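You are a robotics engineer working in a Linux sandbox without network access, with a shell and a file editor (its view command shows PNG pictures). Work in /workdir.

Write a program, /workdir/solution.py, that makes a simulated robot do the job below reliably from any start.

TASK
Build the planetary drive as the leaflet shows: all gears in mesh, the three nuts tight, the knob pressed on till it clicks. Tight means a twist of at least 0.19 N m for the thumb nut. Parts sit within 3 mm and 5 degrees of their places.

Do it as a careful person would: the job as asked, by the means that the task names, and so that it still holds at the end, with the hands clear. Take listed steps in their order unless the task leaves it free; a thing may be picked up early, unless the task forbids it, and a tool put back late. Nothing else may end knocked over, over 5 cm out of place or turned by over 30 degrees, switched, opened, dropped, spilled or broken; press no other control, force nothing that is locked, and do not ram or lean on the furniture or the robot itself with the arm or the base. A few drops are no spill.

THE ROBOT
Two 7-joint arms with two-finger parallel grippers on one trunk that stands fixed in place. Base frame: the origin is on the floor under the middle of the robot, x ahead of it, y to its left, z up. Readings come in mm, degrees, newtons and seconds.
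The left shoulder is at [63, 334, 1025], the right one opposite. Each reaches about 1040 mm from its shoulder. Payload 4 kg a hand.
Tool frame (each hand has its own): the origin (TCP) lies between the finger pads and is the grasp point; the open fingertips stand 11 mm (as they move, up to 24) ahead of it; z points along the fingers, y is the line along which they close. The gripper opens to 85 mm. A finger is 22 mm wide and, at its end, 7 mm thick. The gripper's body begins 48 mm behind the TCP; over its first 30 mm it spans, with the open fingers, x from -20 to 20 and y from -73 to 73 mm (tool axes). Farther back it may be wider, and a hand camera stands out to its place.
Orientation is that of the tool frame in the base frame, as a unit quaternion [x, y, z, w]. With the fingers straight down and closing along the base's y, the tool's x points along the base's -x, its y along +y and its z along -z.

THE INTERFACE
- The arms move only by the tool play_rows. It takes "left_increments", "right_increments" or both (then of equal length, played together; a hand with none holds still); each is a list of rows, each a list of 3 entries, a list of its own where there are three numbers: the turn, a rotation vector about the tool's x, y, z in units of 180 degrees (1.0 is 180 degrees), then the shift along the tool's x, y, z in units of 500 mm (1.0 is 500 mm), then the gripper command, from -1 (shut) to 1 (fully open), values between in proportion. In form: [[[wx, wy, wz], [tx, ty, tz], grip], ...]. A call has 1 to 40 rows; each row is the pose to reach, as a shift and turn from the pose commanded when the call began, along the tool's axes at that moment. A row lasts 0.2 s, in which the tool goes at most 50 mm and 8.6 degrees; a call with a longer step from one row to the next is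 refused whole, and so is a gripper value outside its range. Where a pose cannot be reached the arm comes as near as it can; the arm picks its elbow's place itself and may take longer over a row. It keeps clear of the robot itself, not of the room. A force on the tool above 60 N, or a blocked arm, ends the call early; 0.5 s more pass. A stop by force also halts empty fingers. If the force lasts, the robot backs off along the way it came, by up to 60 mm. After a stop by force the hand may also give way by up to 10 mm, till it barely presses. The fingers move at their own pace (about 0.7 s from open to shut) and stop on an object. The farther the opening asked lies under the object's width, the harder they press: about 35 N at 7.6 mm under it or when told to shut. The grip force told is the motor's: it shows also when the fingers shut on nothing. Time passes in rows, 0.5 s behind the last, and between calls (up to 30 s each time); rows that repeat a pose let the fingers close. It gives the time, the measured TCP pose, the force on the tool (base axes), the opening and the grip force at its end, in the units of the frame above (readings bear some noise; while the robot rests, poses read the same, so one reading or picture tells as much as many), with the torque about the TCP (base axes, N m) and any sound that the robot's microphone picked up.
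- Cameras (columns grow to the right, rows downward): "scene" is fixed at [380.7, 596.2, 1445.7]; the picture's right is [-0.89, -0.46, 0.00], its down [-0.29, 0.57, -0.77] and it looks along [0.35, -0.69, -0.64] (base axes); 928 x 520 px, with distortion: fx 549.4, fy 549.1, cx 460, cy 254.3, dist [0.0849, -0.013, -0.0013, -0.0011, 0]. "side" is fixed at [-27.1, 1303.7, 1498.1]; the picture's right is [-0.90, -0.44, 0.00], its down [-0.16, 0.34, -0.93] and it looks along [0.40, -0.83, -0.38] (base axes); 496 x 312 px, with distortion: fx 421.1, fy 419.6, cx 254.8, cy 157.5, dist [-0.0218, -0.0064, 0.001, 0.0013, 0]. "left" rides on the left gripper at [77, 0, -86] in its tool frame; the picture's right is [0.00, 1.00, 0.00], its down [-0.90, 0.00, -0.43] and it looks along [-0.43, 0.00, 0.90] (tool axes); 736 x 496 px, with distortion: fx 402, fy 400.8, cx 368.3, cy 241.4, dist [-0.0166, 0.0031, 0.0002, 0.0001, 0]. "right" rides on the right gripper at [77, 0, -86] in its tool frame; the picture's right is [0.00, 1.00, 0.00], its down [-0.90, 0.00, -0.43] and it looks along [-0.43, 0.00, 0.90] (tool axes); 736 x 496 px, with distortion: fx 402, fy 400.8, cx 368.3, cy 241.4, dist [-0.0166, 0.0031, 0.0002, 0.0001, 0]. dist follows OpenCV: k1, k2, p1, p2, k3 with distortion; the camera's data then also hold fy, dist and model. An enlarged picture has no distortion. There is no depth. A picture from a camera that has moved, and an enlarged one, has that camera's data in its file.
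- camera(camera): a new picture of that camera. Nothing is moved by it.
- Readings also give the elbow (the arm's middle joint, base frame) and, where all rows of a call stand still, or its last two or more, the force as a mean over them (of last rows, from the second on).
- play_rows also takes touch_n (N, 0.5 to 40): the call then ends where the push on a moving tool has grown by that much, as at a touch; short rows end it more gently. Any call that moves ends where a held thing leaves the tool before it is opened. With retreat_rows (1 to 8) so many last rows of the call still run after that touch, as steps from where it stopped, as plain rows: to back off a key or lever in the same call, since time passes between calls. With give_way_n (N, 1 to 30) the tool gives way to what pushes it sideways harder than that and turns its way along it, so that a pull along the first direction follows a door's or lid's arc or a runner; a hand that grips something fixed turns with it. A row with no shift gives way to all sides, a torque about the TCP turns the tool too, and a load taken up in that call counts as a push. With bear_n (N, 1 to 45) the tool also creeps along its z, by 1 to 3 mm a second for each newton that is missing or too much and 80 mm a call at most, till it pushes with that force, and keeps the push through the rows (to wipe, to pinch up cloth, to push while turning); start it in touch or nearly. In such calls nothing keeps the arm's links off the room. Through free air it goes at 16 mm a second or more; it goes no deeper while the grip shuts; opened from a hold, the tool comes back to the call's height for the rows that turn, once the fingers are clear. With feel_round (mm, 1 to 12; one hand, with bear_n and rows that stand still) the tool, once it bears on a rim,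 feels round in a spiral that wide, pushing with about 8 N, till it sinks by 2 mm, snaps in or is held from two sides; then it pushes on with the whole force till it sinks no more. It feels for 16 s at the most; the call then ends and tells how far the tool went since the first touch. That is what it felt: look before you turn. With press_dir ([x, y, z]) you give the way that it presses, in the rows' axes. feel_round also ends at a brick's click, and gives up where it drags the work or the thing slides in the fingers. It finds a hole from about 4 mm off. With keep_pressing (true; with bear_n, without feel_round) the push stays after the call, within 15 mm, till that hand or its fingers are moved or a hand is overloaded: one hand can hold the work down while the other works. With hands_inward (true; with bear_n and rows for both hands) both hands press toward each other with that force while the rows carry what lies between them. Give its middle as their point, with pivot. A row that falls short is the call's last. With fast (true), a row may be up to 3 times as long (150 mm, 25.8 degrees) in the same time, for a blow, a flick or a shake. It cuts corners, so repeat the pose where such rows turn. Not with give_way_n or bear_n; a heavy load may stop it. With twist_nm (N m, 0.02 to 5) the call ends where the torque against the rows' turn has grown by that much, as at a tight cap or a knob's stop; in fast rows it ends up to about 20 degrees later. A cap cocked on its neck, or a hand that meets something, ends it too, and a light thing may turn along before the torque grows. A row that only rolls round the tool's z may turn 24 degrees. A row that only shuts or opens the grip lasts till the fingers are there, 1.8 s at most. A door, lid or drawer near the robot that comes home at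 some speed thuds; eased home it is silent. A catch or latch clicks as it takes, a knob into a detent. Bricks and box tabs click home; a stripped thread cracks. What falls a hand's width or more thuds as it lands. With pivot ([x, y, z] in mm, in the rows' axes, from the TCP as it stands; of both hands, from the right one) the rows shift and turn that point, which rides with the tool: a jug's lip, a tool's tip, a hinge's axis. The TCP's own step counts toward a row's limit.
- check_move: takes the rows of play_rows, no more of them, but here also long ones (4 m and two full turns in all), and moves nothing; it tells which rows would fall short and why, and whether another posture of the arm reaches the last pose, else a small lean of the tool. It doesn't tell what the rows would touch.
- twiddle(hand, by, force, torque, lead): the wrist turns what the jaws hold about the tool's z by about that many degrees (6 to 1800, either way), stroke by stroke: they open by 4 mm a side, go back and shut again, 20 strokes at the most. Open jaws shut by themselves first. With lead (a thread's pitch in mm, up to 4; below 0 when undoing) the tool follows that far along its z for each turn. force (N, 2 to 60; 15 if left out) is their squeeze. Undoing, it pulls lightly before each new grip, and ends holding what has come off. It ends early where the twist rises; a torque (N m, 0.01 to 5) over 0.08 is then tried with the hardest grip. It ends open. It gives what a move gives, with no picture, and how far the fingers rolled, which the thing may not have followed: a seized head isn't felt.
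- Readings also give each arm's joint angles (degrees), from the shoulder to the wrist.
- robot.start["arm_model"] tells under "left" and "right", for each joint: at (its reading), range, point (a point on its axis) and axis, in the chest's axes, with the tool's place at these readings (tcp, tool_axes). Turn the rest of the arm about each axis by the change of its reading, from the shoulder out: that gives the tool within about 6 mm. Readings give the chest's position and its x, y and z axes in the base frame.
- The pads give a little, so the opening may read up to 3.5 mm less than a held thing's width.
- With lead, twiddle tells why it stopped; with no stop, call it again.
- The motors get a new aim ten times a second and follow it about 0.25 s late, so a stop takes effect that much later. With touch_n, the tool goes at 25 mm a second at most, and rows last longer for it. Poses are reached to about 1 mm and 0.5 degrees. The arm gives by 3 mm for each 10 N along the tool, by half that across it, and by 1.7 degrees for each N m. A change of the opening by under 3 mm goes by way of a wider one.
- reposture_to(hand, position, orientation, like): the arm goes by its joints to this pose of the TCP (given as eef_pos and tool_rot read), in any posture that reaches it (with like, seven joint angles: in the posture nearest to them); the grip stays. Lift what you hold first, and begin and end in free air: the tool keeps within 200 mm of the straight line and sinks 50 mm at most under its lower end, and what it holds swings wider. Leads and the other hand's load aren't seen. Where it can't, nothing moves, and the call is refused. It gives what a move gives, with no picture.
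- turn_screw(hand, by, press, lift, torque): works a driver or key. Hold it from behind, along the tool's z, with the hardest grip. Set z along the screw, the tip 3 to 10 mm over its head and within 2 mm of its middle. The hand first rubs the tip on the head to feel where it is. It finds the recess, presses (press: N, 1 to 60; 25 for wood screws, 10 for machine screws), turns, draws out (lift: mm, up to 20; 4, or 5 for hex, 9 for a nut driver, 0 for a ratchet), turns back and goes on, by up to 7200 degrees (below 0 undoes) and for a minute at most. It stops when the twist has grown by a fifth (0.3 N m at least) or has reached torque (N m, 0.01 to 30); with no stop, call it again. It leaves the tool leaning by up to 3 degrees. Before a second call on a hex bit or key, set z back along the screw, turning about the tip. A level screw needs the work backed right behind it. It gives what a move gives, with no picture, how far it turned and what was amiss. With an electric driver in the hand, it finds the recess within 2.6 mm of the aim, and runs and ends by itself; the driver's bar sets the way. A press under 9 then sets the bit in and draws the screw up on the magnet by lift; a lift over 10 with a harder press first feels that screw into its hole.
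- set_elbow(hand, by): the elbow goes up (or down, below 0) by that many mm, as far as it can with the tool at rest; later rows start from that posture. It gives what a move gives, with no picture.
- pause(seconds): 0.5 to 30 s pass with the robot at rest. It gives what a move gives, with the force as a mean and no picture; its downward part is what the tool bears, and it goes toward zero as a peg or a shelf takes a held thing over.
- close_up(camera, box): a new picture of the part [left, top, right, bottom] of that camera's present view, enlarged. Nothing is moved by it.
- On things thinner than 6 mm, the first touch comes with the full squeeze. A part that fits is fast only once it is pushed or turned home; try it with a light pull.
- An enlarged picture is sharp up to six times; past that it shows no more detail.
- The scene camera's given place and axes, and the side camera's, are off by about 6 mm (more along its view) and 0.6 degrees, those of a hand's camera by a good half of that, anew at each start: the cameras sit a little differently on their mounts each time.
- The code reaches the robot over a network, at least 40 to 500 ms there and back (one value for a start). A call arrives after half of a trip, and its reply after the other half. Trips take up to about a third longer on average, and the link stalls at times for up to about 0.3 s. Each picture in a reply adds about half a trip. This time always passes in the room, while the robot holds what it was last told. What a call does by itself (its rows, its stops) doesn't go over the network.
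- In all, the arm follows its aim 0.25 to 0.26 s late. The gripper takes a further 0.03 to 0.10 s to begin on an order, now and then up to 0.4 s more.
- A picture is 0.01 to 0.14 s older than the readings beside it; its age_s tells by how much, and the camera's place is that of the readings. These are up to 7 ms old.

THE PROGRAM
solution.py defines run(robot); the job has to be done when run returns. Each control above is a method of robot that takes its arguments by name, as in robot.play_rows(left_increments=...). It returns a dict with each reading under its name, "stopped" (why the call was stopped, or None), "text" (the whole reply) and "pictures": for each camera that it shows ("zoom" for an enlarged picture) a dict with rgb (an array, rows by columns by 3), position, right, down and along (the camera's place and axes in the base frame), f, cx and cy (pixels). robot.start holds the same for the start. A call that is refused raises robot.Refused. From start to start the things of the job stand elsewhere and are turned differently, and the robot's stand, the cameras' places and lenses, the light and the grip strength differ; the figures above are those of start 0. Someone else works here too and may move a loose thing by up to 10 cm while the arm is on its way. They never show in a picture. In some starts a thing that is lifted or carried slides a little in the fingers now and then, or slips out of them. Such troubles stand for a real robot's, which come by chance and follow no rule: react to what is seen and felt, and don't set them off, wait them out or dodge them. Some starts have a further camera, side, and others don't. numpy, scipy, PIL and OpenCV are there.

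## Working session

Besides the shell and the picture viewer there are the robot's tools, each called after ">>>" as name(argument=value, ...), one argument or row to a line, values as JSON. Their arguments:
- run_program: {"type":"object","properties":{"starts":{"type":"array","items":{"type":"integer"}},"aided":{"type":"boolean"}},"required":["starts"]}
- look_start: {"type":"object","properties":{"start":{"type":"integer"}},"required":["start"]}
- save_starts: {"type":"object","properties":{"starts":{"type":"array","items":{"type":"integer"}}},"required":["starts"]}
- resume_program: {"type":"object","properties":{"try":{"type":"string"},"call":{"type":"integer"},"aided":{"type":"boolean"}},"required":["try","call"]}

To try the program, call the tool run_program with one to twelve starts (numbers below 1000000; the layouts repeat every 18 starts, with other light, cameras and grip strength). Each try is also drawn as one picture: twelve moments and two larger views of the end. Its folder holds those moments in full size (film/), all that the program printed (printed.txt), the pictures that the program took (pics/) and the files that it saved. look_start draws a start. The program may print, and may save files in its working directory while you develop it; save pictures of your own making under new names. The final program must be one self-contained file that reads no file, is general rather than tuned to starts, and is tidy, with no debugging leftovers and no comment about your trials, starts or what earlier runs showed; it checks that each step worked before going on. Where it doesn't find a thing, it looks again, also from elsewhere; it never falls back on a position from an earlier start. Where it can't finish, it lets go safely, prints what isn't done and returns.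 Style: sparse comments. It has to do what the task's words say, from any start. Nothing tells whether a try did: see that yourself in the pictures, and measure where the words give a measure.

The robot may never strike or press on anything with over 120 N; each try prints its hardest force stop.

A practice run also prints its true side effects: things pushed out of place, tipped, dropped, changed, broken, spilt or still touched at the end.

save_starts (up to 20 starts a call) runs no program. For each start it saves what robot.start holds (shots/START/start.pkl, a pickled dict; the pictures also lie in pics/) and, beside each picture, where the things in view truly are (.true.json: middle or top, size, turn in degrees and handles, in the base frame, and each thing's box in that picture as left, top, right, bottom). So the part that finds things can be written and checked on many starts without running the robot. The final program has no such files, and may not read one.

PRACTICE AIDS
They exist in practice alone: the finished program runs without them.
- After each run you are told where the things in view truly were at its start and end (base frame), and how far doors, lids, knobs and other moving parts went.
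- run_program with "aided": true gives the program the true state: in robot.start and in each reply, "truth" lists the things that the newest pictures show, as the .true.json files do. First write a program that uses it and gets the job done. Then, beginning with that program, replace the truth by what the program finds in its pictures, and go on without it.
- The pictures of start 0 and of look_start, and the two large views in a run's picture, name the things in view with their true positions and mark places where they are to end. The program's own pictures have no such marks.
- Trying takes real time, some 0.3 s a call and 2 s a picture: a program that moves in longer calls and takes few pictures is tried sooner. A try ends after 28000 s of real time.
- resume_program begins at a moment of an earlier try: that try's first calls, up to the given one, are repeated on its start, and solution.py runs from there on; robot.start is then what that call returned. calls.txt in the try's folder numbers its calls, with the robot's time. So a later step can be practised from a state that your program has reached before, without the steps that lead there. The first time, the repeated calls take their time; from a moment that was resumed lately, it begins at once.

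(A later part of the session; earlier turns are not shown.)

```bash
cd /workdir && cat src/h_job.py
```

```text
# ---------------------------------------------------------------- the job

@dataclass(frozen=True, eq=False)
class Step:
    shape: Shape
    place: np.ndarray   # of the part's foot, in the base's frame
    travel: float       # from where it meets its guide down to its seat


STEPS = ([Step(BUSH, stud, 29) for stud in STUDS] + [Step(PLANET, stud, 16) for stud in STUDS]
         + [Step(SUN, 0 * Z, 15), Step(RING, 0 * Z, 15), Step(COVER, COVER_SEAT * Z, 17.8)]
         + [Step(NUT, stud + 21.5 * Z, 7.5) for stud in STUDS] + [Step(KNOB, 34.5 * Z, 8.5)])
OVERVIEW = ((100, 130), (400, 120), (230, 200), (100, 400), (100, 650), (400, 760), (150, 860))
ATTEMPTS, FIRST_STROKE = 14, 90
SNUG, TWISTS = 0.16, (0.3, 0.27, 0.24, 0.22, 0.21)   # N m; the later twists are for fingers that slip before the first


class Job:
    def __init__(self, robot):
        self.robot, self.room = robot, Room()
        self.arms = left, right = [Hand(robot, side, self.room) for side in ("left", "right")]
        left.other, right.other = right, left
        self.hands = []      # the arms that reach the work
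        self.hand = None     # the one at work; it has measured the base
        self.seated, self.done = {}, []

    # ------------ finding things

    def find_bench(self):
        for camera in ("scene", "right", "left", "side"):
            if camera in self.robot.start["pictures"]:
                if self.room.sketch(View(self.robot.camera(camera=camera)["pictures"][camera])):
                    return
        for arm in self.arms:   # the hands may be in the way
            arm.move(arm.aim + (arm.shoulder[2] + np.random.uniform(20, 200) - arm.aim.p[2]) * Z)
        raise Trouble("the ring gear is not in sight")

    def prepare(self):
        if self.room.bench is None:
            self.find_bench()
        middles = {arm: self.room.bench.world([270, y, 30]) for arm, y in zip(self.arms, (530, 410))}
        spans = {arm: norm(middles[arm] - arm.shoulder) for arm in self.arms}
        self.hands = [arm for arm in self.arms if spans[arm] <= max(900, min(spans.values()))]
        views = {}
        for arm in self.hands:
            arm.other.park()
            views[arm] = arm.calibrate(middles[arm]) + self.overview(arm)
        if self.room.find_edges(sum(views.values(), [])) > 90:
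            raise Trouble("the bench ends elsewhere than it seemed to")
        for measure in (self.room.find_base, self.room.find_edges, self.room.furnish, self.take_stock):
            measure(sum(views.values(), []))
        for arm in self.hands[::-1]:
            self.use(arm)
            close = self.inspect(4)
            arm.mount = refine_mount(arm.mount, BASE, self.room.base.pose, views[arm] + close)
        self.hand = None

    def nearest(self, point):
        return sorted(self.hands, key=lambda arm: norm(arm.shoulder - point) - 70 * (arm is self.hand))

    def overview(self, arm, shift=(0, 0)):
        points = [self.room.bench.world([*np.add(spot, shift), 0]) for spot in OVERVIEW]
        return [arm.overlook(point) for point in points if self.nearest(point)[0] is arm]

    def take_stock(self, views):
        self.room.parts = [part for part in self.room.parts if part.mounted]
        self.room.spot_parts(views)

    def survey(self):
        """Looks the whole bench over again, from new places."""
        views, self.hand = [], None
        for arm in sorted(self.hands, key=lambda arm: arm.parked):
            arm.other.park()
            for shift in np.outer((-1, 1), 60 * toward(np.random.uniform(0, 180))[:2]):
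                views += self.overview(arm, shift)
        self.take_stock(views)
        return views

    def look_round(self, point):
        return [self.hand.overlook(point + 75 * toward(self.room.bench.yaw + a)) for a in (60, 180, 300)]

    def loose(self, shape):
        """The parts of a kind yet to be mounted: first any on the base, then the surest, last the troublesome."""
        return sorted((part for part in self.room.parts if part.shape is shape and not part.mounted),
                      key=lambda part: (part.visits // 3, part.middle[2] < self.room.base.pose.p[2], part.doubt))

    def find(self, shape):
        if all(part.visits >= 6 for part in self.loose(shape)):
            self.room.spot_on_base(self.survey(), shape)
        if not self.loose(shape):
            raise Trouble(f"no {shape.name} is in sight")
        part = self.loose(shape)[0]
        part.visits += 1
        return part

    def examine(self, part):
        """Measures a part from close by."""
        views, radius = [], max(part.shape.radius, part.shape.height / 2) + 15
        for count in (1, 2, 3, 4):
            views.append(self.hand.look(part.middle, min(radius, 80), views))
            if count > 1:
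                pose, score = locate(part.shape, part.pose, self.room.screened(views, part))
                score *= self.room.has_room(part.shape, pose)
                if score > (0.48 if radius > 50 else FAIR) and (count > 2 or score > 0.45 and pose.tilt < 20):
                    part.pose, part.doubt = pose.levelled(part.shape.height / 2) if pose.tilt * radius < 80 else pose, 0
                    return self.room.drop_doubles(part)
                if score > 0.55:
                    part.pose = pose
                elif score < 0.35 and count > 2:
                    break
        self.room.parts.remove(part)
        self.room.spot_parts(self.look_round(part.middle), part.middle)
        for again in self.loose(part.shape):
            if again.doubt and norm((again.middle - part.middle)[:2]) < 5:
                self.room.parts.remove(again)
        raise Trouble(f"no {part.shape.name} lies where one seemed to")

    def inspect(self, count=2):
        """Measures the base afresh and gives the views of it."""
        base = self.room.base
        for _ in range(3):
            views = []
            for _ in range(count):
                views.append(self.hand.look(base.pose.at(15), 82, views, slant=35))
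            if self.room.measure_base(views):
                return views
            self.room.find_base(self.look_round(base.pose.p))
        raise Trouble("the drive base can't be measured")

    def use(self, arm):
        if arm is not self.hand:
            arm.other.park()
            self.hand = arm
            self.inspect()

    def base_stayed(self):
        """Whether the base still seems to stand where it was measured."""
        view, shifts = self.hand.picture(), []
        for part in [self.room.base, *self.seated.values()]:
            pose, score = fit(part.shape, part.pose, self.room.screened([view], part), (2, 1.2, 0.7, 0.5), SHIFT)
            if score > 0.5:
                shifts.append(pose.p - part.pose.p)
        return bool(shifts) and norm(np.median(shifts, 0)) < 1.2

    # ------------ setting parts down on the bench

    def free_spots(self, part):
        """Level places with room round them, and their costs."""
        room, radius = self.room, max(part.shape.radius, part.shape.height / 2)
        spots = grid(room.bench, (radius + 65, 120), (room.depth - 150, 800), 12).reshape(-1, 3)
        floors = room.floor(spots[:, None] + min(radius + 8, 50) * toward(np.arange(0, 360, 45)))
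        spots[:, 2] = floors[:, 0]
        things = room.furniture + [other for other in room.parts if other is not part]
        gap = np.min([thing.distance(spots + 5 * Z) for thing in things], 0) - radius
        cost = 60 / np.clip(gap, 1, 90) + np.max([norm(spots - arm.shoulder) for arm in self.hands], 0) / 200
        cost += norm(spots - part.middle) / 400 + np.where((gap < 8) | (np.ptp(floors, axis=1) > 0), np.inf, 0)
        best = []
        while np.isfinite(cost.min()) and len(best) < 5:
            best.append((spots[cost.argmin()], cost.min()))
            cost[norm(spots - spots[cost.argmin()]) < 60] = np.inf
        if not best:
            raise Trouble(f"the bench has no room for the {part.shape.name}")
        return best

    def rests(self, arm, part, tool, spots, standing):
        """Poses in which a part held by tool can be let go, and their costs.

        A small part may lean a little, for it rights itself. A lying one should be easy to stand up."""
        side, poses, extra = unit(-tool.axis * [1, 1, 0]), [], []
        leaning = [unit(Z + 0.2 * side)] * bool(part.shape.radius < 15 and tool.tilt < 135)
        for i, up in enumerate([Z] + leaning if standing else [side]):
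            R = swing(up, Z)
            rest = Part(part.shape, Pose(-R[:, 2] * part.shape.height / 2, R))
            poses += [rest.pose.turned(turn(a * Z), np.zeros(3)) + -rest.foot * Z for a in range(0, 360, SPIN_STEP)]
            extra += [0.5 * i] * (360 // SPIN_STEP)
        places = [pose + spot for spot, _ in spots for pose in poses]
        cost = np.add.outer([cost for _, cost in spots], extra).ravel()
        if not standing:
            p, R = stack(places)
            R = stance(heading(R[:, :, 2]), -25)
            cost += np.minimum(arm.effort(p - 30 * R[:, :, 2], R, 36, arm.obstacles(part), 0), 6)
        return places, cost

    def set_down(self, standing):
        arm, part = self.hand, self.hand.load
        places, cost = self.rests(arm, part, arm.hold.inv(), self.free_spots(part), standing)
        goal = arm.carry(places + [place + 6 * Z for place in places], 45, np.r_[cost, cost + 3]) @ arm.hold.inv()
        arm.move(goal + 14 * Z, shift=15)
        arm.feel(26, 2.5, 1.5)
        arm.release()
        part.doubt = 1
        arm.withdraw()

    def rearrange(self, part):
        """Leaves a part on a free spot, standing if possible. False if it can't be grasped."""
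        spots = self.free_spots(part)
        for standing in (True, False)[:1 + (part.pose.tilt > 30)]:
            def onward(arm, grasp):
                places, cost = self.rests(arm, part, grasp.tool, spots, standing)
                return np.min(cost + arm.costs_to_put(part, grasp.tool, grasp.width, places))

            if self.pick(part, onward, standing):
                self.set_down(standing)
                return True
        return False

    def make_room(self, part):
        """Measures a neighbour of the part more closely, or else moves one away."""
        near = [other for other in self.room.parts
                if other is not part and not other.mounted and other.distance(part.middle) < part.shape.radius + 40]
        for other in sorted(near, key=lambda other: (not other.doubt, other.distance(part.middle))):
            if other.doubt:
                return self.examine(other)
            if self.rearrange(other):
                return
        raise Trouble(f"the fingers have no room at the {part.shape.name}")

    def pick(self, part, onward, standing=True):
        """Picks a part up with the nearest arm that has a grasp for it. False if none has."""
        for arm in self.nearest(part.middle):
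            grasps = arm.choose(part, onward, standing)
            if grasps and arm is not self.hand:
                self.use(arm)
                self.examine(part)
                grasps = arm.choose(part, onward, standing)
            if grasps:
                arm.pick(part, grasps)
                return True
        return False

    # ------------ mounting

    def seat(self, step):
        """Where a part belongs; the sun and the ring are turned to mesh with the planets as they stand."""
        base, spin = self.room.base.pose, 0
        if step.shape in (SUN, RING):
            lag = np.mean([wrap(part.pose.yaw - base.yaw, PLANET.period) / PLANET.period
                           for part in self.seated.values() if part.shape is PLANET])
            spin = (-lag if step.shape is SUN else lag + 0.5) * step.shape.period
        return (base @ Pose(step.place)).spun(spin)

    def sits(self, step, pose):
        seat = self.seat(step)
        off, spin = seat.local(pose.p), wrap(pose.yaw - seat.yaw, step.shape.period or 1e-6)
        highest = step.travel + 1 if step.shape is NUT else 2
        return pose.tilt < 4 and norm(off[:2]) < 2 and -2 < off[2] < highest and abs(spin) < 4

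    def fetch(self, step):
        """Gives a part for this step, held so that it can be mounted unless it is in its place already."""
        for _ in range(6):
            part = self.find(step.shape)
            self.use(self.nearest(part.middle)[0])
            self.examine(part)

            def onward(arm, grasp):
                lean = np.degrees(np.arcsin(grasp.tool.R[2, 0]))
                places, sweep = spins(self.seat(step), step.shape.period), FIRST_STROKE * (step.shape is NUT)
                return arm.costs_to_put(part, grasp.tool, grasp.width, places, sweep).min() + ((lean - 18) / 18) ** 2

            if self.sits(step, part.pose) or part.pose.tilt < 60 and self.pick(part, onward):
                return part
            if not self.rearrange(part):
                self.make_room(part)
        raise Trouble(f"the {step.shape.name} won't lie so that it can be mounted")

    def offer(self, step):
        """Holds the load just over its guide. Gives the tool's pose for the seated part."""
        arm, sweep = self.hand, FIRST_STROKE * (step.shape is NUT)
        for doubtful in (True, False):
            rise = (SUN.height if len(self.seated) > 6 else STUD.height) + 14 - step.place[2]
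            place = arm.carry(spins(self.seat(step), step.shape.period), rise, sweep=sweep)
            if not doubtful or self.base_stayed():
                break
            self.inspect()
        for _ in range(2):
            arm.gauge_load()
            goal = place @ arm.hold.inv()
            arm.move(goal + (step.travel + 3) * Z, shift=5, spin=4)
        return goal

    def slide_on(self, step, goal):
        """Lets the load down to its seat, and jiggles it where it catches. True if it got there."""
        arm = self.hand

        def gap():
            return arm.tcp.p[2] - goal.p[2]

        mouth = goal + (step.travel - 4) * Z
        arm.play(line(arm.aim, mouth, shift=1) + line(mouth, goal + -2 * Z, shift=2), touch_n=4)
        for force, radius in ((5, 1.4), (7, 2.1), (10, 2.8)):
            if gap() > 1:
                arm.play(line(arm.aim, goal + -2 * Z, shift=1.5), touch_n=force if gap() < step.travel - 3 else 4)
            if gap() < 2.5:
                break
            arm.jiggle(goal + gap() * Z, radius)
        return gap() < 2.5 and norm((arm.tcp.p - goal.p)[:2]) < 3

    def start_nut(self, step, goal):
        """Turns a nut onto its thread. True if it withstands a light pull."""
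        arm = self.hand
        arm.play(line(arm.aim, goal, shift=0.8), touch_n=3)
        start = Pose(np.r_[goal.p[:2], arm.tcp.p[2] - 1], goal.R)
        path = helix(start, (goal @ arm.hold).p, FIRST_STROKE)
        arm.play(path + path[-1:], twist_nm=SNUG)
        return not arm.feel(-7, 2.5, 0.7) and arm.holds()

    def press_knob(self, step, goal):
        """Presses the knob onto the shaft. True once it has clicked."""
        arm = self.hand
        arm.heard = ""
        arm.play(line(arm.aim, goal, shift=1), touch_n=3)
        for force in (9, 9, 13, 20):
            arm.play(line(arm.aim, goal + -force / 2 * Z, shift=1), touch_n=force)
            if "snap" in arm.heard or "click" in arm.heard:
                arm.feel(8, 7, 1)
                return True
            arm.jiggle(goal + (arm.tcp.p - goal.p) * Z, 1 + force / 12)
        return False

    def confirm(self, step, part):
        """Checks from two sides that a part sits as it should, and notes how."""
        part.mounted = True
        views = self.room.screened(self.inspect(), part)
        pose, score = fit(step.shape, part.pose, views, free=UPRIGHT)
        if score < 0.5:
            pose, score = max((pose, score + 0.05), locate(step.shape, part.pose, views), key=second)
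        if score < 0.3 or not self.sits(step, pose):
            part.mounted, part.doubt = False, 1
            raise Trouble(f"the {step.shape.name} doesn't sit right")
        part.pose, self.seated[step] = pose, part

    def put_on(self, step):
        arm, part = self.hand, self.hand.load
        insert = {NUT: self.start_nut, KNOB: self.press_knob}.get(step.shape, self.slide_on)
        for _ in range(3):
            if insert(step, self.offer(step)):
                arm.release()
                part.pose = part.pose.levelled()
                return arm.withdraw()
            arm.withdraw()
            self.inspect()
        raise Trouble(f"the {step.shape.name} won't go on")

    def mount(self, step):
        part = self.fetch(step)
        held = self.hand.load
        if held:
            self.put_on(step)
        if not held or step.shape is not KNOB:   # the click is the knob's proof
            self.confirm(step, part)

    def take_nut(self, nut, seat):
        """Brings the fingers round a started nut, so that they can turn it far. Gives that sweep."""
        options, width = {}, 2 * NUT.radius
        for arm, lean, sweep, rise in product(self.hands, range(0, 49, 8), (150, 120, 90, 60), (0, 1.5)):
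            R = stance(0, lean)
            tip = min(0.3 * lean, 7.7) * X + (max(1.8 + 11 * R[0, 2], 3) + rise) * Z   # the pads cover the whole rim
            tool = Pose(tip - fingertip(width) * R[:, 2], R)
            costs = np.max([arm.costs_to_put(nut, tool, width + 2, spins(Pose(p, nut.pose.R)), sweep)
                            for p in (nut.pose.p, seat.p)], 0)
            costs += rise + 200 / sweep + lean / 35 + 0.3 * (arm is not self.hand)
            options.setdefault((arm, sweep), []).extend(
                Grasp(spin @ tool, width, width + 9, cost) for spin, cost in zip(spins(Pose(np.zeros(3))), costs))
        arm, sweep = min(options, key=lambda key: min(grasp.cost for grasp in options[key]))
        self.use(arm)
        arm.reach_for(nut, options[arm, sweep], sweep)
        return sweep

    def tighten(self, step):
        """Runs a nut down stroke by stroke and pulls it tight. False if the fingers slip too soon."""
        nut = self.seated[step]
        sweep = self.take_nut(nut, self.seat(step))
        arm, seat = self.hand, self.seat(step)
        for _ in range(int((nut.pose.p[2] - seat.p[2] + 2) * 360 / sweep)):
            if arm.stroke(nut, seat, sweep, SNUG):
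                break
        tight = any(arm.stroke(nut, seat, 45, twist, exact=True) for twist in TWISTS)
        arm.withdraw()
        views, seat = self.room.screened(self.inspect(), nut), self.seat(step)
        nut.pose, _ = max((fit(NUT, seat + rise * Z, views, free=UPRIGHT) for rise in range(8)), key=second)
        if nut.pose.p[2] - seat.p[2] > 1.5:
            raise Trouble("the thumb nut has not come down")
        return tight

    # ------------ the whole

    def recover(self):
        """After trouble: gets the hand free and clear, and looks for what it has lost."""
        arm = self.hand
        if arm:
            arm.read(self.robot.pause(seconds=2))
            lost = arm.load if arm.load and not arm.holds() else None
            if lost:
                self.room.parts.remove(lost)
                arm.load = None
            arm.withdraw()
            if arm.load:
                self.set_down(standing=arm.hold.axis[2] < -0.4)
            if lost:
                views = self.look_round(lost.middle * [1, 1, 0] + self.room.level * Z)
                self.room.spot_parts(views, lost.middle)
                if self.room.base.distance(lost.middle) < 80:
                    self.room.spot_on_base(views, lost.shape)
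            self.hand = None

    def carry_out(self, step):
        if step not in self.seated:
            self.mount(step)
        if step.shape is not NUT or any(self.tighten(step) for _ in range(4)):
            self.done.append(step)
        else:
            print("A thumb nut is turned as hard as the fingers can, but doesn't prove tight.")

    def persist(self, task, *args):
        for attempt in range(ATTEMPTS):
            try:
                if attempt:
                    self.recover()
                return task(*args)
            except (Trouble, self.robot.Refused) as trouble:
                print(f"Setback: {trouble}.")
        raise Trouble("too many setbacks")

    def build(self):
        self.persist(self.prepare)
        for step in STEPS:
            self.persist(self.carry_out, step)

    def finish(self):
        """Lets go of anything still held, on whatever is beneath it, and takes the hands clear."""
        for arm in self.hands:
            if arm.load:
                arm.feel(250, 3, 4)
                arm.release()
                arm.withdraw()
            arm.park()


def run(robot):
    job = Job(robot)
    for task in (job.build, job.finish):
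        try:
            task()
        except (Trouble, robot.Refused) as trouble:
            print(f"Stopped: {trouble}.")
    left = [step.shape.name for step in STEPS if step not in job.done]
    print("Not done: " + ", ".join(left) + "." if left else "The planetary drive is built.")
```

```bash
cd /workdir && cat src/g_grasp.py; cat dev/trace.py dev/drop.py; cat dev/sum.sh
```

```text
# ---------------------------------------------------------------- handling a part

HOVER, PLAY, SPIN_STEP, EDGE_MARGIN = 60, 3.5, 15, 120
FAIR = 0.38   # the share of its edges by which a part is recognised


@dataclass
class Grasp:
    tool: Pose      # in the part's frame
    width: float
    opening: float
    cost: float


def stack(poses):
    return np.array([pose.p for pose in poses]), np.array([pose.R for pose in poses])


def spins(pose, period=0):
    return [pose.turned(turn(a * Z), pose.p) for a in np.arange(0, 359.9, period or SPIN_STEP)]


def helix(start, about, angle, pace=ROW_TURN):
    """The rows that turn a nut clockwise by angle, down a thread of 1 mm pitch."""
    angles = np.linspace(0, angle, int(abs(angle) / pace) + 2)[1:]
    return [start.turned(turn(-a * Z), about) + -a / 360 * Z for a in angles]


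def side_grips(shape, band, lean, standing):
    """Places (out, up) for the fingertips' middle that put a band between pads leant by lean, and their costs."""
    half, bottom, top = band
    out, up = np.array(list(product(np.arange(-9, 10.), np.arange(bottom - 6, top + 6.)))).T
    sin, cos = np.sin(np.radians(lean)), np.cos(np.radians(lean))
    along = np.linspace(bottom, top, 20) - up[:, None]
    x, z = along * sin - out[:, None] * cos, -along * cos - out[:, None] * sin
    held = np.clip(np.minimum(11 - abs(x), 0.7 - z) / 3.7, 0, 1).mean(1)
    good = held * (top - bottom) > 2.5
    if half < shape.radius - 5 and shape is not RING:
        good &= (up - 11 * abs(sin) >= bottom + 2) & (cos > 0)
    good &= up - 11 * abs(sin) >= 0.7 + 2 * cos if standing else out * np.sign(sin) + 11 * abs(cos) < shape.radius - 1
    cost = 5 * (1 - held) ** 2 + (x.mean(1) / 16) ** 2 + (z.mean(1) / 60) ** 2
    return out[good], up[good], cost[good]


def grip_families(part, standing):
    """Yields (tool axes, fingertip places, their costs, width, family) in the part's frame.

    With these grips the part can be set down standing, or else lying."""
    shape, up = part.shape, part.pose.R[2]
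    for band in shape.bands[:1] if standing else shape.bands:
        if shape is RING:
            bearings = np.arange(0, 360, 2 * shape.period) + 90
        elif shape.teeth and band[0] > 20:
            bearings = np.arange(0, 360, shape.period / 2) + 90
        else:
            bearings = np.arange(0, 360, 15) + heading(up)
        for lean in range(-48, 73, 8) if standing else np.outer((-1, 1), range(40, 141, 10)).flat:
            out, rise, cost = side_grips(shape, band, lean, standing)
            for (bearing, R), rim in product(zip(bearings, stance(bearings, lean)), (-67.6, 67.6) if shape is RING else (0,)):
                if len(cost) and R[:, 2] @ up < -0.35:
                    tips = out[:, None] * toward(bearing) + rise[:, None] * Z + rim * R[:, 1]
                    yield R, tips, cost, 2 * band[0], (lean, rim)
    if not standing and abs(up[2]) < 0.5 and shape.height < 25:
        for lean, side in product(range(-60, 61, 10), (-1, 1)):
            z = turn(lean * Z) @ unit(-up * [1, 1, 0])
            deep, off = np.array(list(product((2.5, 4, 5), (-6, -3, 0, 3, 6)))).T
            R = np.array([np.cross(side * Z, z), side * Z, z]).T
            tips = shape.height / 2 * Z + deep[:, None] * z + off[:, None] * R[:, 0]
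            yield R, tips, 2 + 2 / deep + (off / 12) ** 2, shape.height, ("ends", lean)


class Hand(Arm):
    def grasps(self, part, standing=True):
        """The best few grasps of each family that touch nothing else."""
        obstacles, options = self.obstacles(part), []
        near = [o for o in obstacles if o.distance(part.middle) < part.shape.radius + 40]
        for (R, tips, cost, width, family), play in product(grip_families(part, standing), (5, 2)):
            sides = np.outer((-1, 1), (width / 2, width / 2 + play + 7)).ravel()
            edges = np.array([*product((-11, -4, 4, 11), sides, [0]), *product((-11, 11), sides, [-8])])
            gap = clearance(near, part.pose.world(tips[:, None] + edges @ R.T))
            total = np.where(gap < 1, np.inf, cost + 1.5 * np.exp(1.2 - gap)) + (5 - play) / 3
            best = total.argmin()
            if np.isfinite(total[best]):
                tool = Pose(tips[best] - fingertip(width) * R[:, 2], R)
                options.append((family, Grasp(tool, width, width + 2 * play, total[best])))
        for opening in {grasp.opening for _, grasp in options}:
            batch = [grasp for _, grasp in options if grasp.opening == opening]
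            p, R = stack([part.pose @ grasp.tool for grasp in batch])
            costs = self.effort(p, R, opening, obstacles, 0.8) + self.effort(p + HOVER * Z, R, opening, obstacles, 1)
            for grasp, cost in zip(batch, costs):
                grasp.cost += cost / 2
        families = {}
        for family, grasp in sorted(options, key=lambda option: option[1].cost):
            if np.isfinite(grasp.cost):
                families.setdefault(family, []).append(grasp)
        return [grasp for family in families.values() for grasp in family[:3]]

    def choose(self, part, onward, standing):
        """The grasps that allow what is to follow. Of a reversible part, the better end counts as its top."""
        options = []
        for pose in [part.pose] + [part.pose @ Pose(part.shape.height * Z, turn(180 * X))] * part.shape.reversible:
            part.pose = pose
            grasps = self.grasps(part, standing)
            for grasp in grasps:
                grasp.cost += onward(self, grasp)
            options.append(((pose, grasps), min([grasp.cost for grasp in grasps], default=np.inf)))
        (part.pose, grasps), _ = min(options, key=second)
        return [grasp for grasp in grasps if np.isfinite(grasp.cost)]

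    def costs_to_put(self, part, tool, width, places, sweep=0):
        """What it costs to bring a part held by tool to each of the places, and to turn it clockwise there by sweep."""
        p, R = stack([place @ tool for place in places])
        cost = self.effort(p, R, width + 2 * PLAY, self.obstacles(part), 0.8) + self.postures(p + 50 * Z, R)[1].min(1)
        return np.max([np.roll(cost / 2, n) for n in range(1 + sweep // SPIN_STEP)], 0)

    def glance(self, part):
        """Views of a part from where the hand is."""
        return self.room.screened([self.close_up(part.middle, max(part.shape.radius, part.shape.height / 2) + 11)], part)

    def feel(self, depth, force, pace=2.):
        """Goes down by depth, or up, till the force grows. True if it went all the way."""
        path = line(self.aim, self.aim + -depth * Z, shift=pace)
        return self.play(path + path[-1:], touch_n=force)

    def lift(self, height):
        """Goes straight up, but leaves a load behind that proves to be fast."""
        part, top = self.load, self.aim + height * Z
        fast = part and not any(self.feel(-10, 5) for _ in range(2)) and self.holds()
        if fast:
            part.doubt = 1
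            self.release()
        clear = self.aim + np.clip(top.p[2] - self.aim.p[2], 0, 20) * Z
        self.play(line(self.aim, clear, shift=7) + line(clear, top, shift=18) + [top])
        if fast:
            raise Trouble(f"the {part.shape.name} doesn't come away")

    def way_inland(self, height):
        """A way up by height that takes the load back from the bench's edge, as far as there is room."""
        bench, top = self.room.bench, self.aim + height * Z
        lacking = EDGE_MARGIN - bench.local(self.load.middle)[0]
        for rise, share, slope in product((0, height / 2), (1, 0.6), (0, -0.4, 0.4, -1, 1)) if lacking > 10 else ():
            shift = bench.R @ [1, slope, 0] * lacking * share
            poses = [self.aim + rise * Z, self.aim + (rise * Z + shift), top + shift]
            track = self.follow(self.q, through(poses, shift=6))
            if track and self.gaps(track[2:], self.obstacles()).min() > 6:
                return poses
        return [top]

    def reach_for(self, part, grasps, sweep=0):
        """Brings the open fingers round a part, by the cheapest of the grasps to which there is a way."""
        for grasp in sorted((grasp for grasp in grasps if np.isfinite(grasp.cost)), key=lambda grasp: grasp.cost)[:10]:
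            goal = part.pose @ grasp.tool
            if self.opening != grasp.opening:
                self.grip(grasp.opening)
            if self.go(goal + HOVER * Z, [goal] + helix(goal, part.pose.p, sweep)):
                break
        else:
            raise Trouble(f"the {self.side} arm finds no way to the {part.shape.name}")
        views = self.glance(part)
        pose, score = fit(part.shape, part.pose, views, (1.2, 0.8, 0.5), SHIFT)
        in_sight = views[0].sees(np.vstack(part.hulls())).mean() > (0.25 if part.shape.radius > 30 else 0.7)
        if in_sight and (score < 0.3 or norm(pose.p - part.pose.p) > 2):
            part.doubt = 2
            raise Trouble(f"the {part.shape.name} is no longer where it was")
        clear = max(part.top + 3 - goal.world([[x, 0, fingertip(grasp.opening)] for x in (-11, 11)])[:, 2].min(), 5)
        self.move(goal + clear * Z, shift=15)
        if not self.play(line(goal + clear * Z, goal, shift=3) + [goal], touch_n=5) and norm(self.tcp.p - goal.p) > 2.5:
            part.doubt = 2
            raise Trouble(f"the fingers met something on their way to the {part.shape.name}")
        return grasp

    def pick(self, part, grasps):
        grasp = self.reach_for(part, grasps)
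        hold = self.tcp.inv() @ part.pose
        self.grip(grasp.width + 1, grasp.width - 3, 0, 0)
        if abs(self.width - grasp.width) > 3.5:
            self.grip(max(grasp.opening, self.width + 2 * PLAY))
            part.doubt = 2
            raise Trouble(f"the fingers missed the {part.shape.name}")
        self.load, self.hold = part, hold + (grasp.tool.inv().p - hold.p) * Y
        self.first_hold, self.load_width = self.hold, self.width
        self.lift(22)
        self.move(*self.way_inland(HOVER - 22), shift=18)
        self.gauge_load()

    def jiggle(self, middle, radius):
        """Rubs the load lightly round the tool pose middle, rocking it about its axis."""
        most = np.degrees(1.6 / self.load.shape.radius)
        path = [middle.turned(turn(most * np.sin(t / 3) * Z), self.load.pose.p) + radius * t / 28 * toward(50. * t)
                for t in range(29)]
        self.play(path + [middle] * 2, bear_n=3, press_dir=(-self.aim.R[2]).tolist())

    def twist(self, axis):
        """The torque (N m) against a clockwise turn about an upright axis, as a mean of some readings."""
        readings = []
        for _ in range(4):
            self.read(self.robot.pause(seconds=0.5))
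            readings.append(self.moment[2] + np.cross(self.tcp.p - axis, self.force)[2] / 1000)
        return np.mean(readings)

    def stroke(self, nut, seat, sweep, twist, exact=False):
        """Grips a nut, turns it toward its seat, lets go and turns back. True if it resisted with that twist.

        The twist peaks briefly at each facet of the rim, so an exact stroke is slow."""
        start, wide, axis = self.aim, self.opening, nut.pose.p
        self.grip(wide - 7, 0, 0, 0)
        if exact:
            twist = max(twist - self.twist(axis), 0.06)
        path = helix(start, axis, sweep, 1.2 if exact else ROW_TURN)
        self.play(path + path[-1:], twist_nm=twist)
        resisted = "torque" in str(self.reply["stopped"])
        turned = norm(rotvec(self.aim.R @ start.R.T))
        sink = -np.clip(axis[2] - seat.p[2], 0, turned / 360) * Z
        start, nut.pose, self.opening = start + sink, nut.pose + sink, wide
        if not self.play([self.aim] * 3 + helix(start, axis, turned)[-2::-1] + [start] * 2):
            raise Trouble("the hand was stopped at the thumb nut")
        return resisted

    def holds(self):
        return self.width > self.load_width / 2

    def gauge_load(self):
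        """Sees how the part sits in the fingers now."""
        part, shape = self.load, self.load.shape
        if not self.holds():
            raise Trouble(f"the {shape.name} has slipped out of the fingers")
        views, guess, unslid = self.glance(part), self.tcp @ self.hold, self.tcp @ self.first_hold

        def merit(found):
            """One view tells little of height and tilt, so a change in them must show clearly."""
            pose, score = found
            rises = np.array([(pose.at(shape.height / 2) - old.at(shape.height / 2))[2] for old in (guess, unslid)])
            tilts = angle_between(pose.axis, np.array([guess.axis, unslid.axis]))
            doubts = np.minimum(0.012 * tilts, 0.08) + np.maximum(0.03 * rises, np.minimum(-0.015 * rises, 0.08))
            return score - min(doubts[1], (2 * doubts[0] + doubts[1]) / 3)

        fits = [fit(shape, start, views, free=free) for start, free in ((unslid, FLAT), (guess, FLAT), (guess, UPRIGHT))]
        fits.append(fit(shape, fits[-1][0], views, (1.2, 0.7, 0.4, 0.25, 0.2)))
        pose, score = max(fits, key=merit)
        if shape.period and score < 0.8:
            pose, score = max((pose, score), best_turn(shape, pose, views), key=merit)
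        if score < (0.72 if shape.radius > 30 else 0.55):
            slid = [guess.turned(turn(a * self.tcp.R[:, 1]), self.tcp.at(18)) + self.tcp.R @ (x, 0, z)
                    for a, x, z in product((-20, -10, 0, 10, 20), (-6, -3, 0, 3, 6), (-3, 0, 3, 6, 9))]
            fits = sorted((fit(shape, start, views, (2, 1.2, 0.7)) for start in slid), key=merit)
            fits = [shaken(shape, best_turn(shape, start, views)[0], views) for start, _ in fits[-3:]]
            pose, score = max((pose, score + 0.04), *fits, key=merit)
        if score < 0.3:
            raise Trouble(f"the {shape.name} can't be made out in the fingers")
        part.pose, self.hold = pose, self.tcp.inv() @ pose

    def carry(self, places, rise, extra=0, sweep=0):
        """Takes the load to above the best of the places, and gives that place."""
        tool = self.hold.inv()
        cost = self.costs_to_put(self.load, tool, self.width, places, sweep) + extra
        cost += norm(rotvec(stack(places)[1] @ self.load.pose.R.T)) / 200
        for i in np.argsort(cost)[:10]:
            goal = places[i] @ tool
            if np.isfinite(cost[i]) and self.go(goal + rise * Z, [goal] + helix(goal, places[i].p, sweep)):
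                return places[i]
        raise Trouble(f"the {self.load.shape.name} can't be brought to its place as it is held")

    def release(self):
        self.load = None
        self.grip(self.width - 3, self.width + 1, self.width + 2 * PLAY)

    def withdraw(self):
        """Lifts the hand clear of all that is near."""
        height = PLATE_HEIGHT + 125 if self.room.base.distance(self.tcp.p) < 90 else 100
        rise = self.room.level + height - self.tcp.p[2]
        if rise > 10:
            self.lift(rise)




# ==== dev trace
import time as _time, functools as _ft, pickle as _pk, traceback as _tb
np.set_printoptions(precision=2,suppress=True,linewidth=200)
_T=dict(t=0,n=0,pic=0,job=None,log=None,last=None)
def _log(*a):
    if _T['log'] is None: _T['log']=open('trace.txt','w',buffering=1)
    print(f"{_T['t']:.0f} c{_T['n']}",*[round(float(x),2) if isinstance(x,(float,np.floating)) else x for x in a],file=_T['log'])
def _wrap(owner,name,after=None,before=None):
    f=owner[name] if isinstance(owner,dict) else getattr(owner,name)
    def g(*a,**k):
        b=before(*a,**k) if before else None
        try: r=f(*a,**k)
        except Trouble as e:
            if not getattr(e,'logged',0): _log('!!',name,str(e)[:200]); e.logged=1
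            raise
        try: after and after(r,b,*a,**k)
        except Exception as e: _log('logerr',name,repr(e))
        return r
    if isinstance(owner,dict): owner[name]=g
    else: setattr(owner,name,g)
class _Robot:
    def __init__(s,r): s.r=r; s.start=r.start; s.Refused=r.Refused
    def __getattr__(s,n):
        def g(**k):
            if n=='reposture_to': _T['n']+=1; b=s.r.pause(seconds=.5)
            _T['n']+=1
            try: o=getattr(s.r,n)(**k)
            except s.r.Refused as e: _log('REFUSED',n,str(e)[:150]); raise
            _T['t']=o.get('t',_T['t'])
            if n=='reposture_to':
                q0,q1=(np.array(x[k['hand']+'_joint angles']) for x in(b,o)); late=o['t']-b['t']-.05*abs(q1-q0).max(); _T['rp']=_T.get('rp',0)+1
                if late>1.9 or abs(q1-k['like']).max()>10: _log('   REPOSTURE',_T['rp'],k['hand'],late,q0.round(),q1.round(),(q1-k['like']).round())
            if 'hardest press' in o.get('text','') and not _T.get('press'): _T['press']=1; _log('  * PRESS',o['text'].split('hardest press')[1][:60])
            side='left' if 'left_increments' in k else 'right'
            opts={a:b for a,b in k.items() if a in('touch_n','bear_n','twist_nm')}
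            if o.get('heard') or (o.get('stopped') and not opts) or 'out of reach' in o['text']: _log('  *',n,o.get('heard'),str(o.get('stopped'))[:110],'OOR'*('out of reach' in o['text']))
            if opts: _log('    ',opts,'STOP' if o['stopped'] else '',np.array(o[side+'_eef_pos']),np.array(o[side+'_wrist_force']),o[side+'_gripper_width'],*([o[side+'_moment'],o[side+'_finger_force'],round(Pose(0*Z,Rotation.from_quat(o[side+'_tool_rot']).as_matrix()@turn(180*X)).yaw)] if 'twist_nm' in k else []))
            return o
        return g
def _last(r,b,*a,**k): _T['last']=r[1]; _T.setdefault('sc',[]).append(round(float(r[1]),2))
_wrap(globals(),'fit',_last)
_wrap(globals(),'locate',lambda r,b,s,g,V:_log('  locate',s.name,len(V),r[0].p,'tilt',round(r[0].tilt),r[1]))
_wrap(Arm,'calibrate',lambda r,b,a,p:_log('calib',a.side,len(r),a.mount.p,a.tone))
_wrap(Room,'spot_parts',lambda r,b,m,*a:_log('spot',[(p.shape.name[-4:],*p.pose.p[:2].round().astype(int).tolist(),round(float(p.doubt),1)) for p in m.parts if p not in b]),lambda m,*a:list(m.parts))
_wrap(Room,'spot_on_base',lambda r,b,m,*a:_log('spot base',[(p.shape.name[-4:],*p.pose.p[:2].round().astype(int).tolist(),round(float(p.doubt),1)) for p in m.parts if p not in b]),lambda m,*a:list(m.parts))
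def _b(j,*a): _T['sc']=[]; return j.room.base.pose
_wrap(Job,'inspect',lambda r,b,j,*a:_log('  inspect',j.hand.side,j.room.base.pose.p-b.p,wrap(j.room.base.pose.yaw-b.yaw),_T['sc'][0],_T['sc'][-1]),_b)
_wrap(Job,'base_stayed',lambda r,b,j:_log('  stayed',r,_T['last']))
_wrap(Hand,'reach_for',lambda g,b,a,p,*x:_log('  reach',a.side,p.shape.name,'lean',round(np.degrees(np.arctan2(g.tool.R[2,0],-g.tool.R[2,2]))),'world',round(180-a.tcp.tilt),'cost',g.cost,'glance',_T['last'],x[1:]))
def _g(a): _T['sc']=[]; return a.hold
_wrap(Hand,'gauge_load',lambda r,b,a:_log('  load',a.hold.at(a.load.shape.height/2)-b.at(a.load.shape.height/2),rotvec(a.hold.R@b.R.T),_T['sc'][:2],max(_T['sc'][-27:]),a.width),_g)
_wrap(Job,'offer',lambda g,b,j,s:_log('  offer',g.p))
for _n in('slide_on','start_nut','press_knob'): _wrap(Job,_n,lambda r,b,j,s,g:_log('  inserted',r,j.hand.tcp.p-g.p))
_wrap(Job,'confirm',lambda r,b,j,s,p:_log('  seated',j.seat(s).local(p.pose.p),wrap(p.pose.yaw-j.seat(s).yaw,s.shape.period or 1e-6),_T['last']))
_wrap(Job,'tighten',lambda r,b,j,s:_log('  tight',j.seat(s).local(j.seated[s].pose.p)))
_wrap(Job,'set_down',lambda r,b,j,standing:_log('  set down',standing))
for _n in('recover','survey','rearrange','make_room'): _wrap(Job,_n,None,lambda *a,_n=_n:_log(_n))
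def _state(j):
    f=lambda P:[P.p.round(3).tolist(),rotvec(P.R).round(3).tolist()]; m=j.room
    box=lambda B:[(f(b.pose),np.array(b.low,float).tolist(),np.array(b.high,float).tolist(),b.slope) for b in B]
    return dict(call=_T['n'],bench=f(m.bench),depth=float(m.depth),furn=box(m.furniture),boards=box(m.boards),parts=[(p.shape.name,f(p.pose),float(p.doubt),p.mounted) for p in m.parts],
      arms=[(f(a.mount),np.mean(a.offsets,0).tolist(),None if a.tone is None else a.tone.tolist(),a.parked,float(a.opening)) for a in j.arms],hands=[j.arms.index(a) for a in j.hands],hand=j.hand and j.arms.index(j.hand),
      seated=[(STEPS.index(s),m.parts.index(p)) for s,p in j.seated.items()],done=len(j.done),model=j.robot.start['arm_model'])
def _step(j,s):
    _log('STEP',STEPS.index(s),s.shape.name)
    with open('states.txt','a') as o: o.write(repr(_state(j))+'\n')
_wrap(Job,'carry_out',None,_step)
if 'STATE' in globals():
    def _prepare(j):
        g=lambda a:Pose(np.array(a[0]),turn(a[1])); m=j.room; S=STATE; shapes={s.name:s for s in(BASE,*KIT)}
        box=lambda B:[Box(g(a),np.array(l),np.array(h),s) for a,l,h,s in B]
        m.bench,m.depth,m.furniture,m.boards=g(S['bench']),S['depth'],box(S['furn']),box(S['boards']); m.parts=[Part(shapes[n],g(a),d,k) for n,a,d,k in S['parts']]; m.base=m.parts[0]
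        for a,(mo,o,t,pk,op) in zip(j.arms,S['arms']): a.mount=g(mo); a.offsets=[np.array(o)]*30; a.tone=t and np.array(t); a.parked=pk; a.opening=op
        j.hands=[j.arms[i] for i in S['hands']]; j.hand=None if S['hand'] is None else j.arms[S['hand']]
        j.seated={STEPS[s]:m.parts[p] for s,p in S['seated']}; j.done=STEPS[:S['done']]
    Job.prepare=_prepare
    _co=Job.carry_out
    Job.carry_out=lambda j,s:None if s in j.done or STEPS.index(s)>STATE.get('last',99) else _co(j,s)
_run=run
def run(robot):
    r=_Robot(robot)
    if 'STATE' in globals():
        _T['n']=STATE['call']
        st=dict(r.pause(seconds=.5)); st['arm_model']=STATE['model']; st['pictures']={h:r.camera(camera=h)['pictures'][h] for h in('left','right')}; r.start=st
    try: _run(r)
    except Exception: _log(_tb.format_exc()); raise
    _log('END',_T.get('rp'))
ATTEMPTS=5
def _pm(a,*poses,**pace):
    tr=a.follow(a.q,through([a.tcp,*poses],shift=15,spin=5)); return tr and (tr[-1],len(through([a.tcp,*poses],**pace)))
def _am(r,b,a,*p,**k):
    if b:
        e=a.chain(a.q)[1][3]-a.chain(b[0])[1][3]
        if norm(e)>12: _log('   elbow',a.side,b[1],e.round(),a.q.round(),b[0].round())
_wrap(Arm,'move',_am,_pm)
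_wrap(Hand,'twist',lambda r,b,a,x:_T.setdefault('tw',[]).append(round(float(r),2)))
_wrap(Hand,'stroke',lambda r,b,a,n,s,sw,tw,exact=False:_log('  stroke',r,sw,tw,_T.pop('tw',''),n.pose.p[2]-s.p[2]))
def _late(j,*a):
    if _T['t']>3100: raise Trouble('dev time limit')
_wrap(Job,'recover',None,_late)
_wrap(globals(),'refine_mount',lambda r,b,m,*a:_log('refined',r.p-m.p,rotvec(r.R@m.R.T)))
_wrap(Hand,'way_inland',lambda r,b,a,h:_log('  inland',round(a.room.bench.local(a.load.middle)[0]),(r[0].p-a.aim.p).round(),(r[-1].p-a.aim.p).round()))


_D=dict(n=0,plan=None)
_carry=Hand.carry
def _carry_drop(a,places,rise,extra=0,sweep=0):
    if _D['plan'] is None:
        _D['rng']=r=np.random.default_rng(int(a.first_view.rgb.sum())); _D['plan']=list(r.choice(['brass bush','planet gear','sun gear','ring gear','gear cover','thumb nut','hand knob'],4,replace=False,p=[.12,.12,.17,.09,.1,.2,.2]))
    p0=a.tcp.p.copy(); out=_carry(a,places,rise,extra,sweep); r=_D['rng']; name=a.load.shape.name
    if np.ndim(extra)==0 and name in _D['plan'] and (KIT[a.load.shape]==1 or r.random()<.55):
        _D['plan'].remove(name); way=(p0-a.tcp.p)*[1,1,0]
        a.go(a.aim+unit(way)*r.uniform(0,min(norm(way),220))); w=a.width
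        _log('  * DROP',name,a.room.base.pose.local(a.load.middle).round(),a.room.bench.local(a.load.middle).round())
        a.grip(w-1,w+2,w+5,w+5,w+5); a.grip(0,0,0,0)
        return _carry(a,places,rise,extra,sweep)
    return out
Hand.carry=_carry_drop
ATTEMPTS=7
for d in /workdir/runs/$1*; do echo "== $d $(tail -1 $d/trace.txt)"; grep -E '!!|  \*|REFUSED|rearrange|set down|survey|Traceback|Error|inserted False|stayed False|pull_up False' $d/trace.txt | grep -v 'snap' | cut -c1-${2:-150} | head -${3:-14}; done
```

```bash
cd /workdir && tail -30 runs/040_start10/trace.txt | cut -c1-260; tail -5 runs/040_start10/calls.txt | cut -c1-400
```

```text
2132 c1044   set down False
2138 c1049   locate hand knob 2 [372.61 465.47 763.09] tilt 98 0.72
2147 c1051   locate hand knob 3 [372.7  465.34 763.14] tilt 98 0.71
2147 c1051 rearrange
2171 c1061      {'touch_n': 5}  [362.3 482.9 778.6] [0.4 0.  0. ] 36.6
2171 c1061   reach left hand knob lean 72 world 25 cost 4.2 glance 0.96 ()
2175 c1063      {'touch_n': 5}  [363.  483.8 787.9] [-0.2  0.6  0.2] 25.6
2176 c1064   inland 77 [0. 0. 0.] [30. 30. 38.]
2179 c1066   load [-0.67 -0.2   0.03] [0.17 0.5  0.79] [0.92, 0.94] 0.94 25.6
2202 c1078      {'touch_n': 2.5} STOP [345.7 513.6 773. ] [ 0.2 -0.1  1.3] 25.6
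2206 c1080   set down True
2212 c1085   locate hand knob 2 [342.24 498.92 748.79] tilt 0 0.74
2223 c1090      {'touch_n': 5}  [342.1 497.4 777.5] [ 0.2 -0.1 -0.1] 35.9
2223 c1090   reach left hand knob lean 16 world 16 cost 1.04 glance 0.87 ()
2226 c1092      {'touch_n': 5}  [341.7 496.9 787.5] [-0.4  0.3  0.2] 25.6
2228 c1093   inland 76 [0. 0. 0.] [31. 31. 38.]
2230 c1095   load [ 0.04 -0.29 -0.58] [ 0.06 -0.66 -0.65] [0.88, 0.88] 0.88 25.6
2233 c1097   stayed True 0.65
2233 c1098   load [0.02 0.02 0.03] [ 0.04  0.51 -0.05] [0.83, 0.85] 0.85 25.6
2235 c1100   load [ 5.95  0.11 -9.11] [  1.46 -28.72   0.9 ] [0.48, 0.61] 0.7 25.6
2239 c1101   offer [597.97 445.43 850.47]
2240 c1102      {'touch_n': 3} STOP [600.2 447.4 861.6] [ 0.1 -0.4  0.6] 25.6
2243 c1103      {'touch_n': 9} STOP [599.8 446.8 859.7] [ 0.5 -0.6  1. ] 25.6
2246 c1104   * play_rows snap None OOR
2246 c1104      {'bear_n': 3}  [599.4 445.7 859.7] [7.9 2.3 2.6] 25.6
2248 c1105      {'touch_n': 9} STOP [599.6 445.8 859.5] [ 3.1  0.7 -0.3] 25.6
2250 c1106      {'touch_n': 7} STOP [599.4 445.7 859.6] [3.7 1.5 1.6] 25.6
2250 c1106   inserted True [ 1.36  0.76 10.43]
2253 c1108   * play_rows None None OOR
2253 c1108 END 70
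1104 2245.8 s play_rows
1105 2248.1 s play_rows
1106 2250.1 s play_rows
1107 2251.9 s play_rows
1108 2252.9 s play_rows
```

```bash
cd /workdir && ls runs/040_start10; cat runs/040_start10/printed.txt | tail -8 | cut -c1-300; ls runs/040_start10/pics | tail -3; grep -n "elbow" runs/040_start10/trace.txt | tail -3; grep -h -B3 -A3 OOR runs/040_start*/trace.txt runs/035_start*/trace.txt | cut -c1-170 | head -70
```

```text
calls.txt
film
film.png
pics
printed.txt
solution.py
states.txt
trace.txt
Setback: the thumb nut can't be brought to its place as it is held.
Setback: the thumb nut is no longer where it was.
Setback: the thumb nut is no longer where it was.
Setback: the thumb nut can't be brought to its place as it is held.
Setback: the hand knob can't be brought to its place as it is held.
Setback: no hand knob lies where one seemed to.
Stopped: the left arm finds no way to its resting place.
The planetary drive is built.
962_zoom.png
965_zoom.json
965_zoom.png
439:2054 c1004    elbow left 9 [ -8. -34.  -3.] [  23.   46.   11.   85.   28.   69. -130.] [  16.   46.   -0.   85.   35.   72. -136.]
454:2125 c1040    elbow left 10 [  6. -20.  -9.] [ 24.  35.  43. 122.  -7.  36. -97.] [  19.   33.   37.  122.   -0.   36. -104.]
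2239 c1101   offer [597.97 445.43 850.47]
2240 c1102      {'touch_n': 3} STOP [600.2 447.4 861.6] [ 0.1 -0.4  0.6] 25.6
2243 c1103      {'touch_n': 9} STOP [599.8 446.8 859.7] [ 0.5 -0.6  1. ] 25.6
2246 c1104   * play_rows snap None OOR
2246 c1104      {'bear_n': 3}  [599.4 445.7 859.7] [7.9 2.3 2.6] 25.6
2248 c1105      {'touch_n': 9} STOP [599.6 445.8 859.5] [ 3.1  0.7 -0.3] 25.6
2250 c1106      {'touch_n': 7} STOP [599.4 445.7 859.6] [3.7 1.5 1.6] 25.6
2250 c1106   inserted True [ 1.36  0.76 10.43]
2253 c1108   * play_rows None None OOR
2253 c1108 END 70
--
1354 c645   stroke True 120 0.16  0.0
1365 c651      {'twist_nm': np.float64(0.2472726171288592)} STOP [706.4 -70.  846.2] [-2.5  0.8 -0.4] 24.9 [0.09, 0.03, 0.0] 35.1 -10
1367 c652   stroke True 45 0.3 [0.05] 0.0
1368 c653   * play_rows None None OOR
1375 c658   inspect right [ 0.15 -0.09 -0.03] -0.06 0.81 0.71
1375 c658   tight [-0.08 -0.04 -0.19]
1375 c658 STEP 11 thumb nut
```

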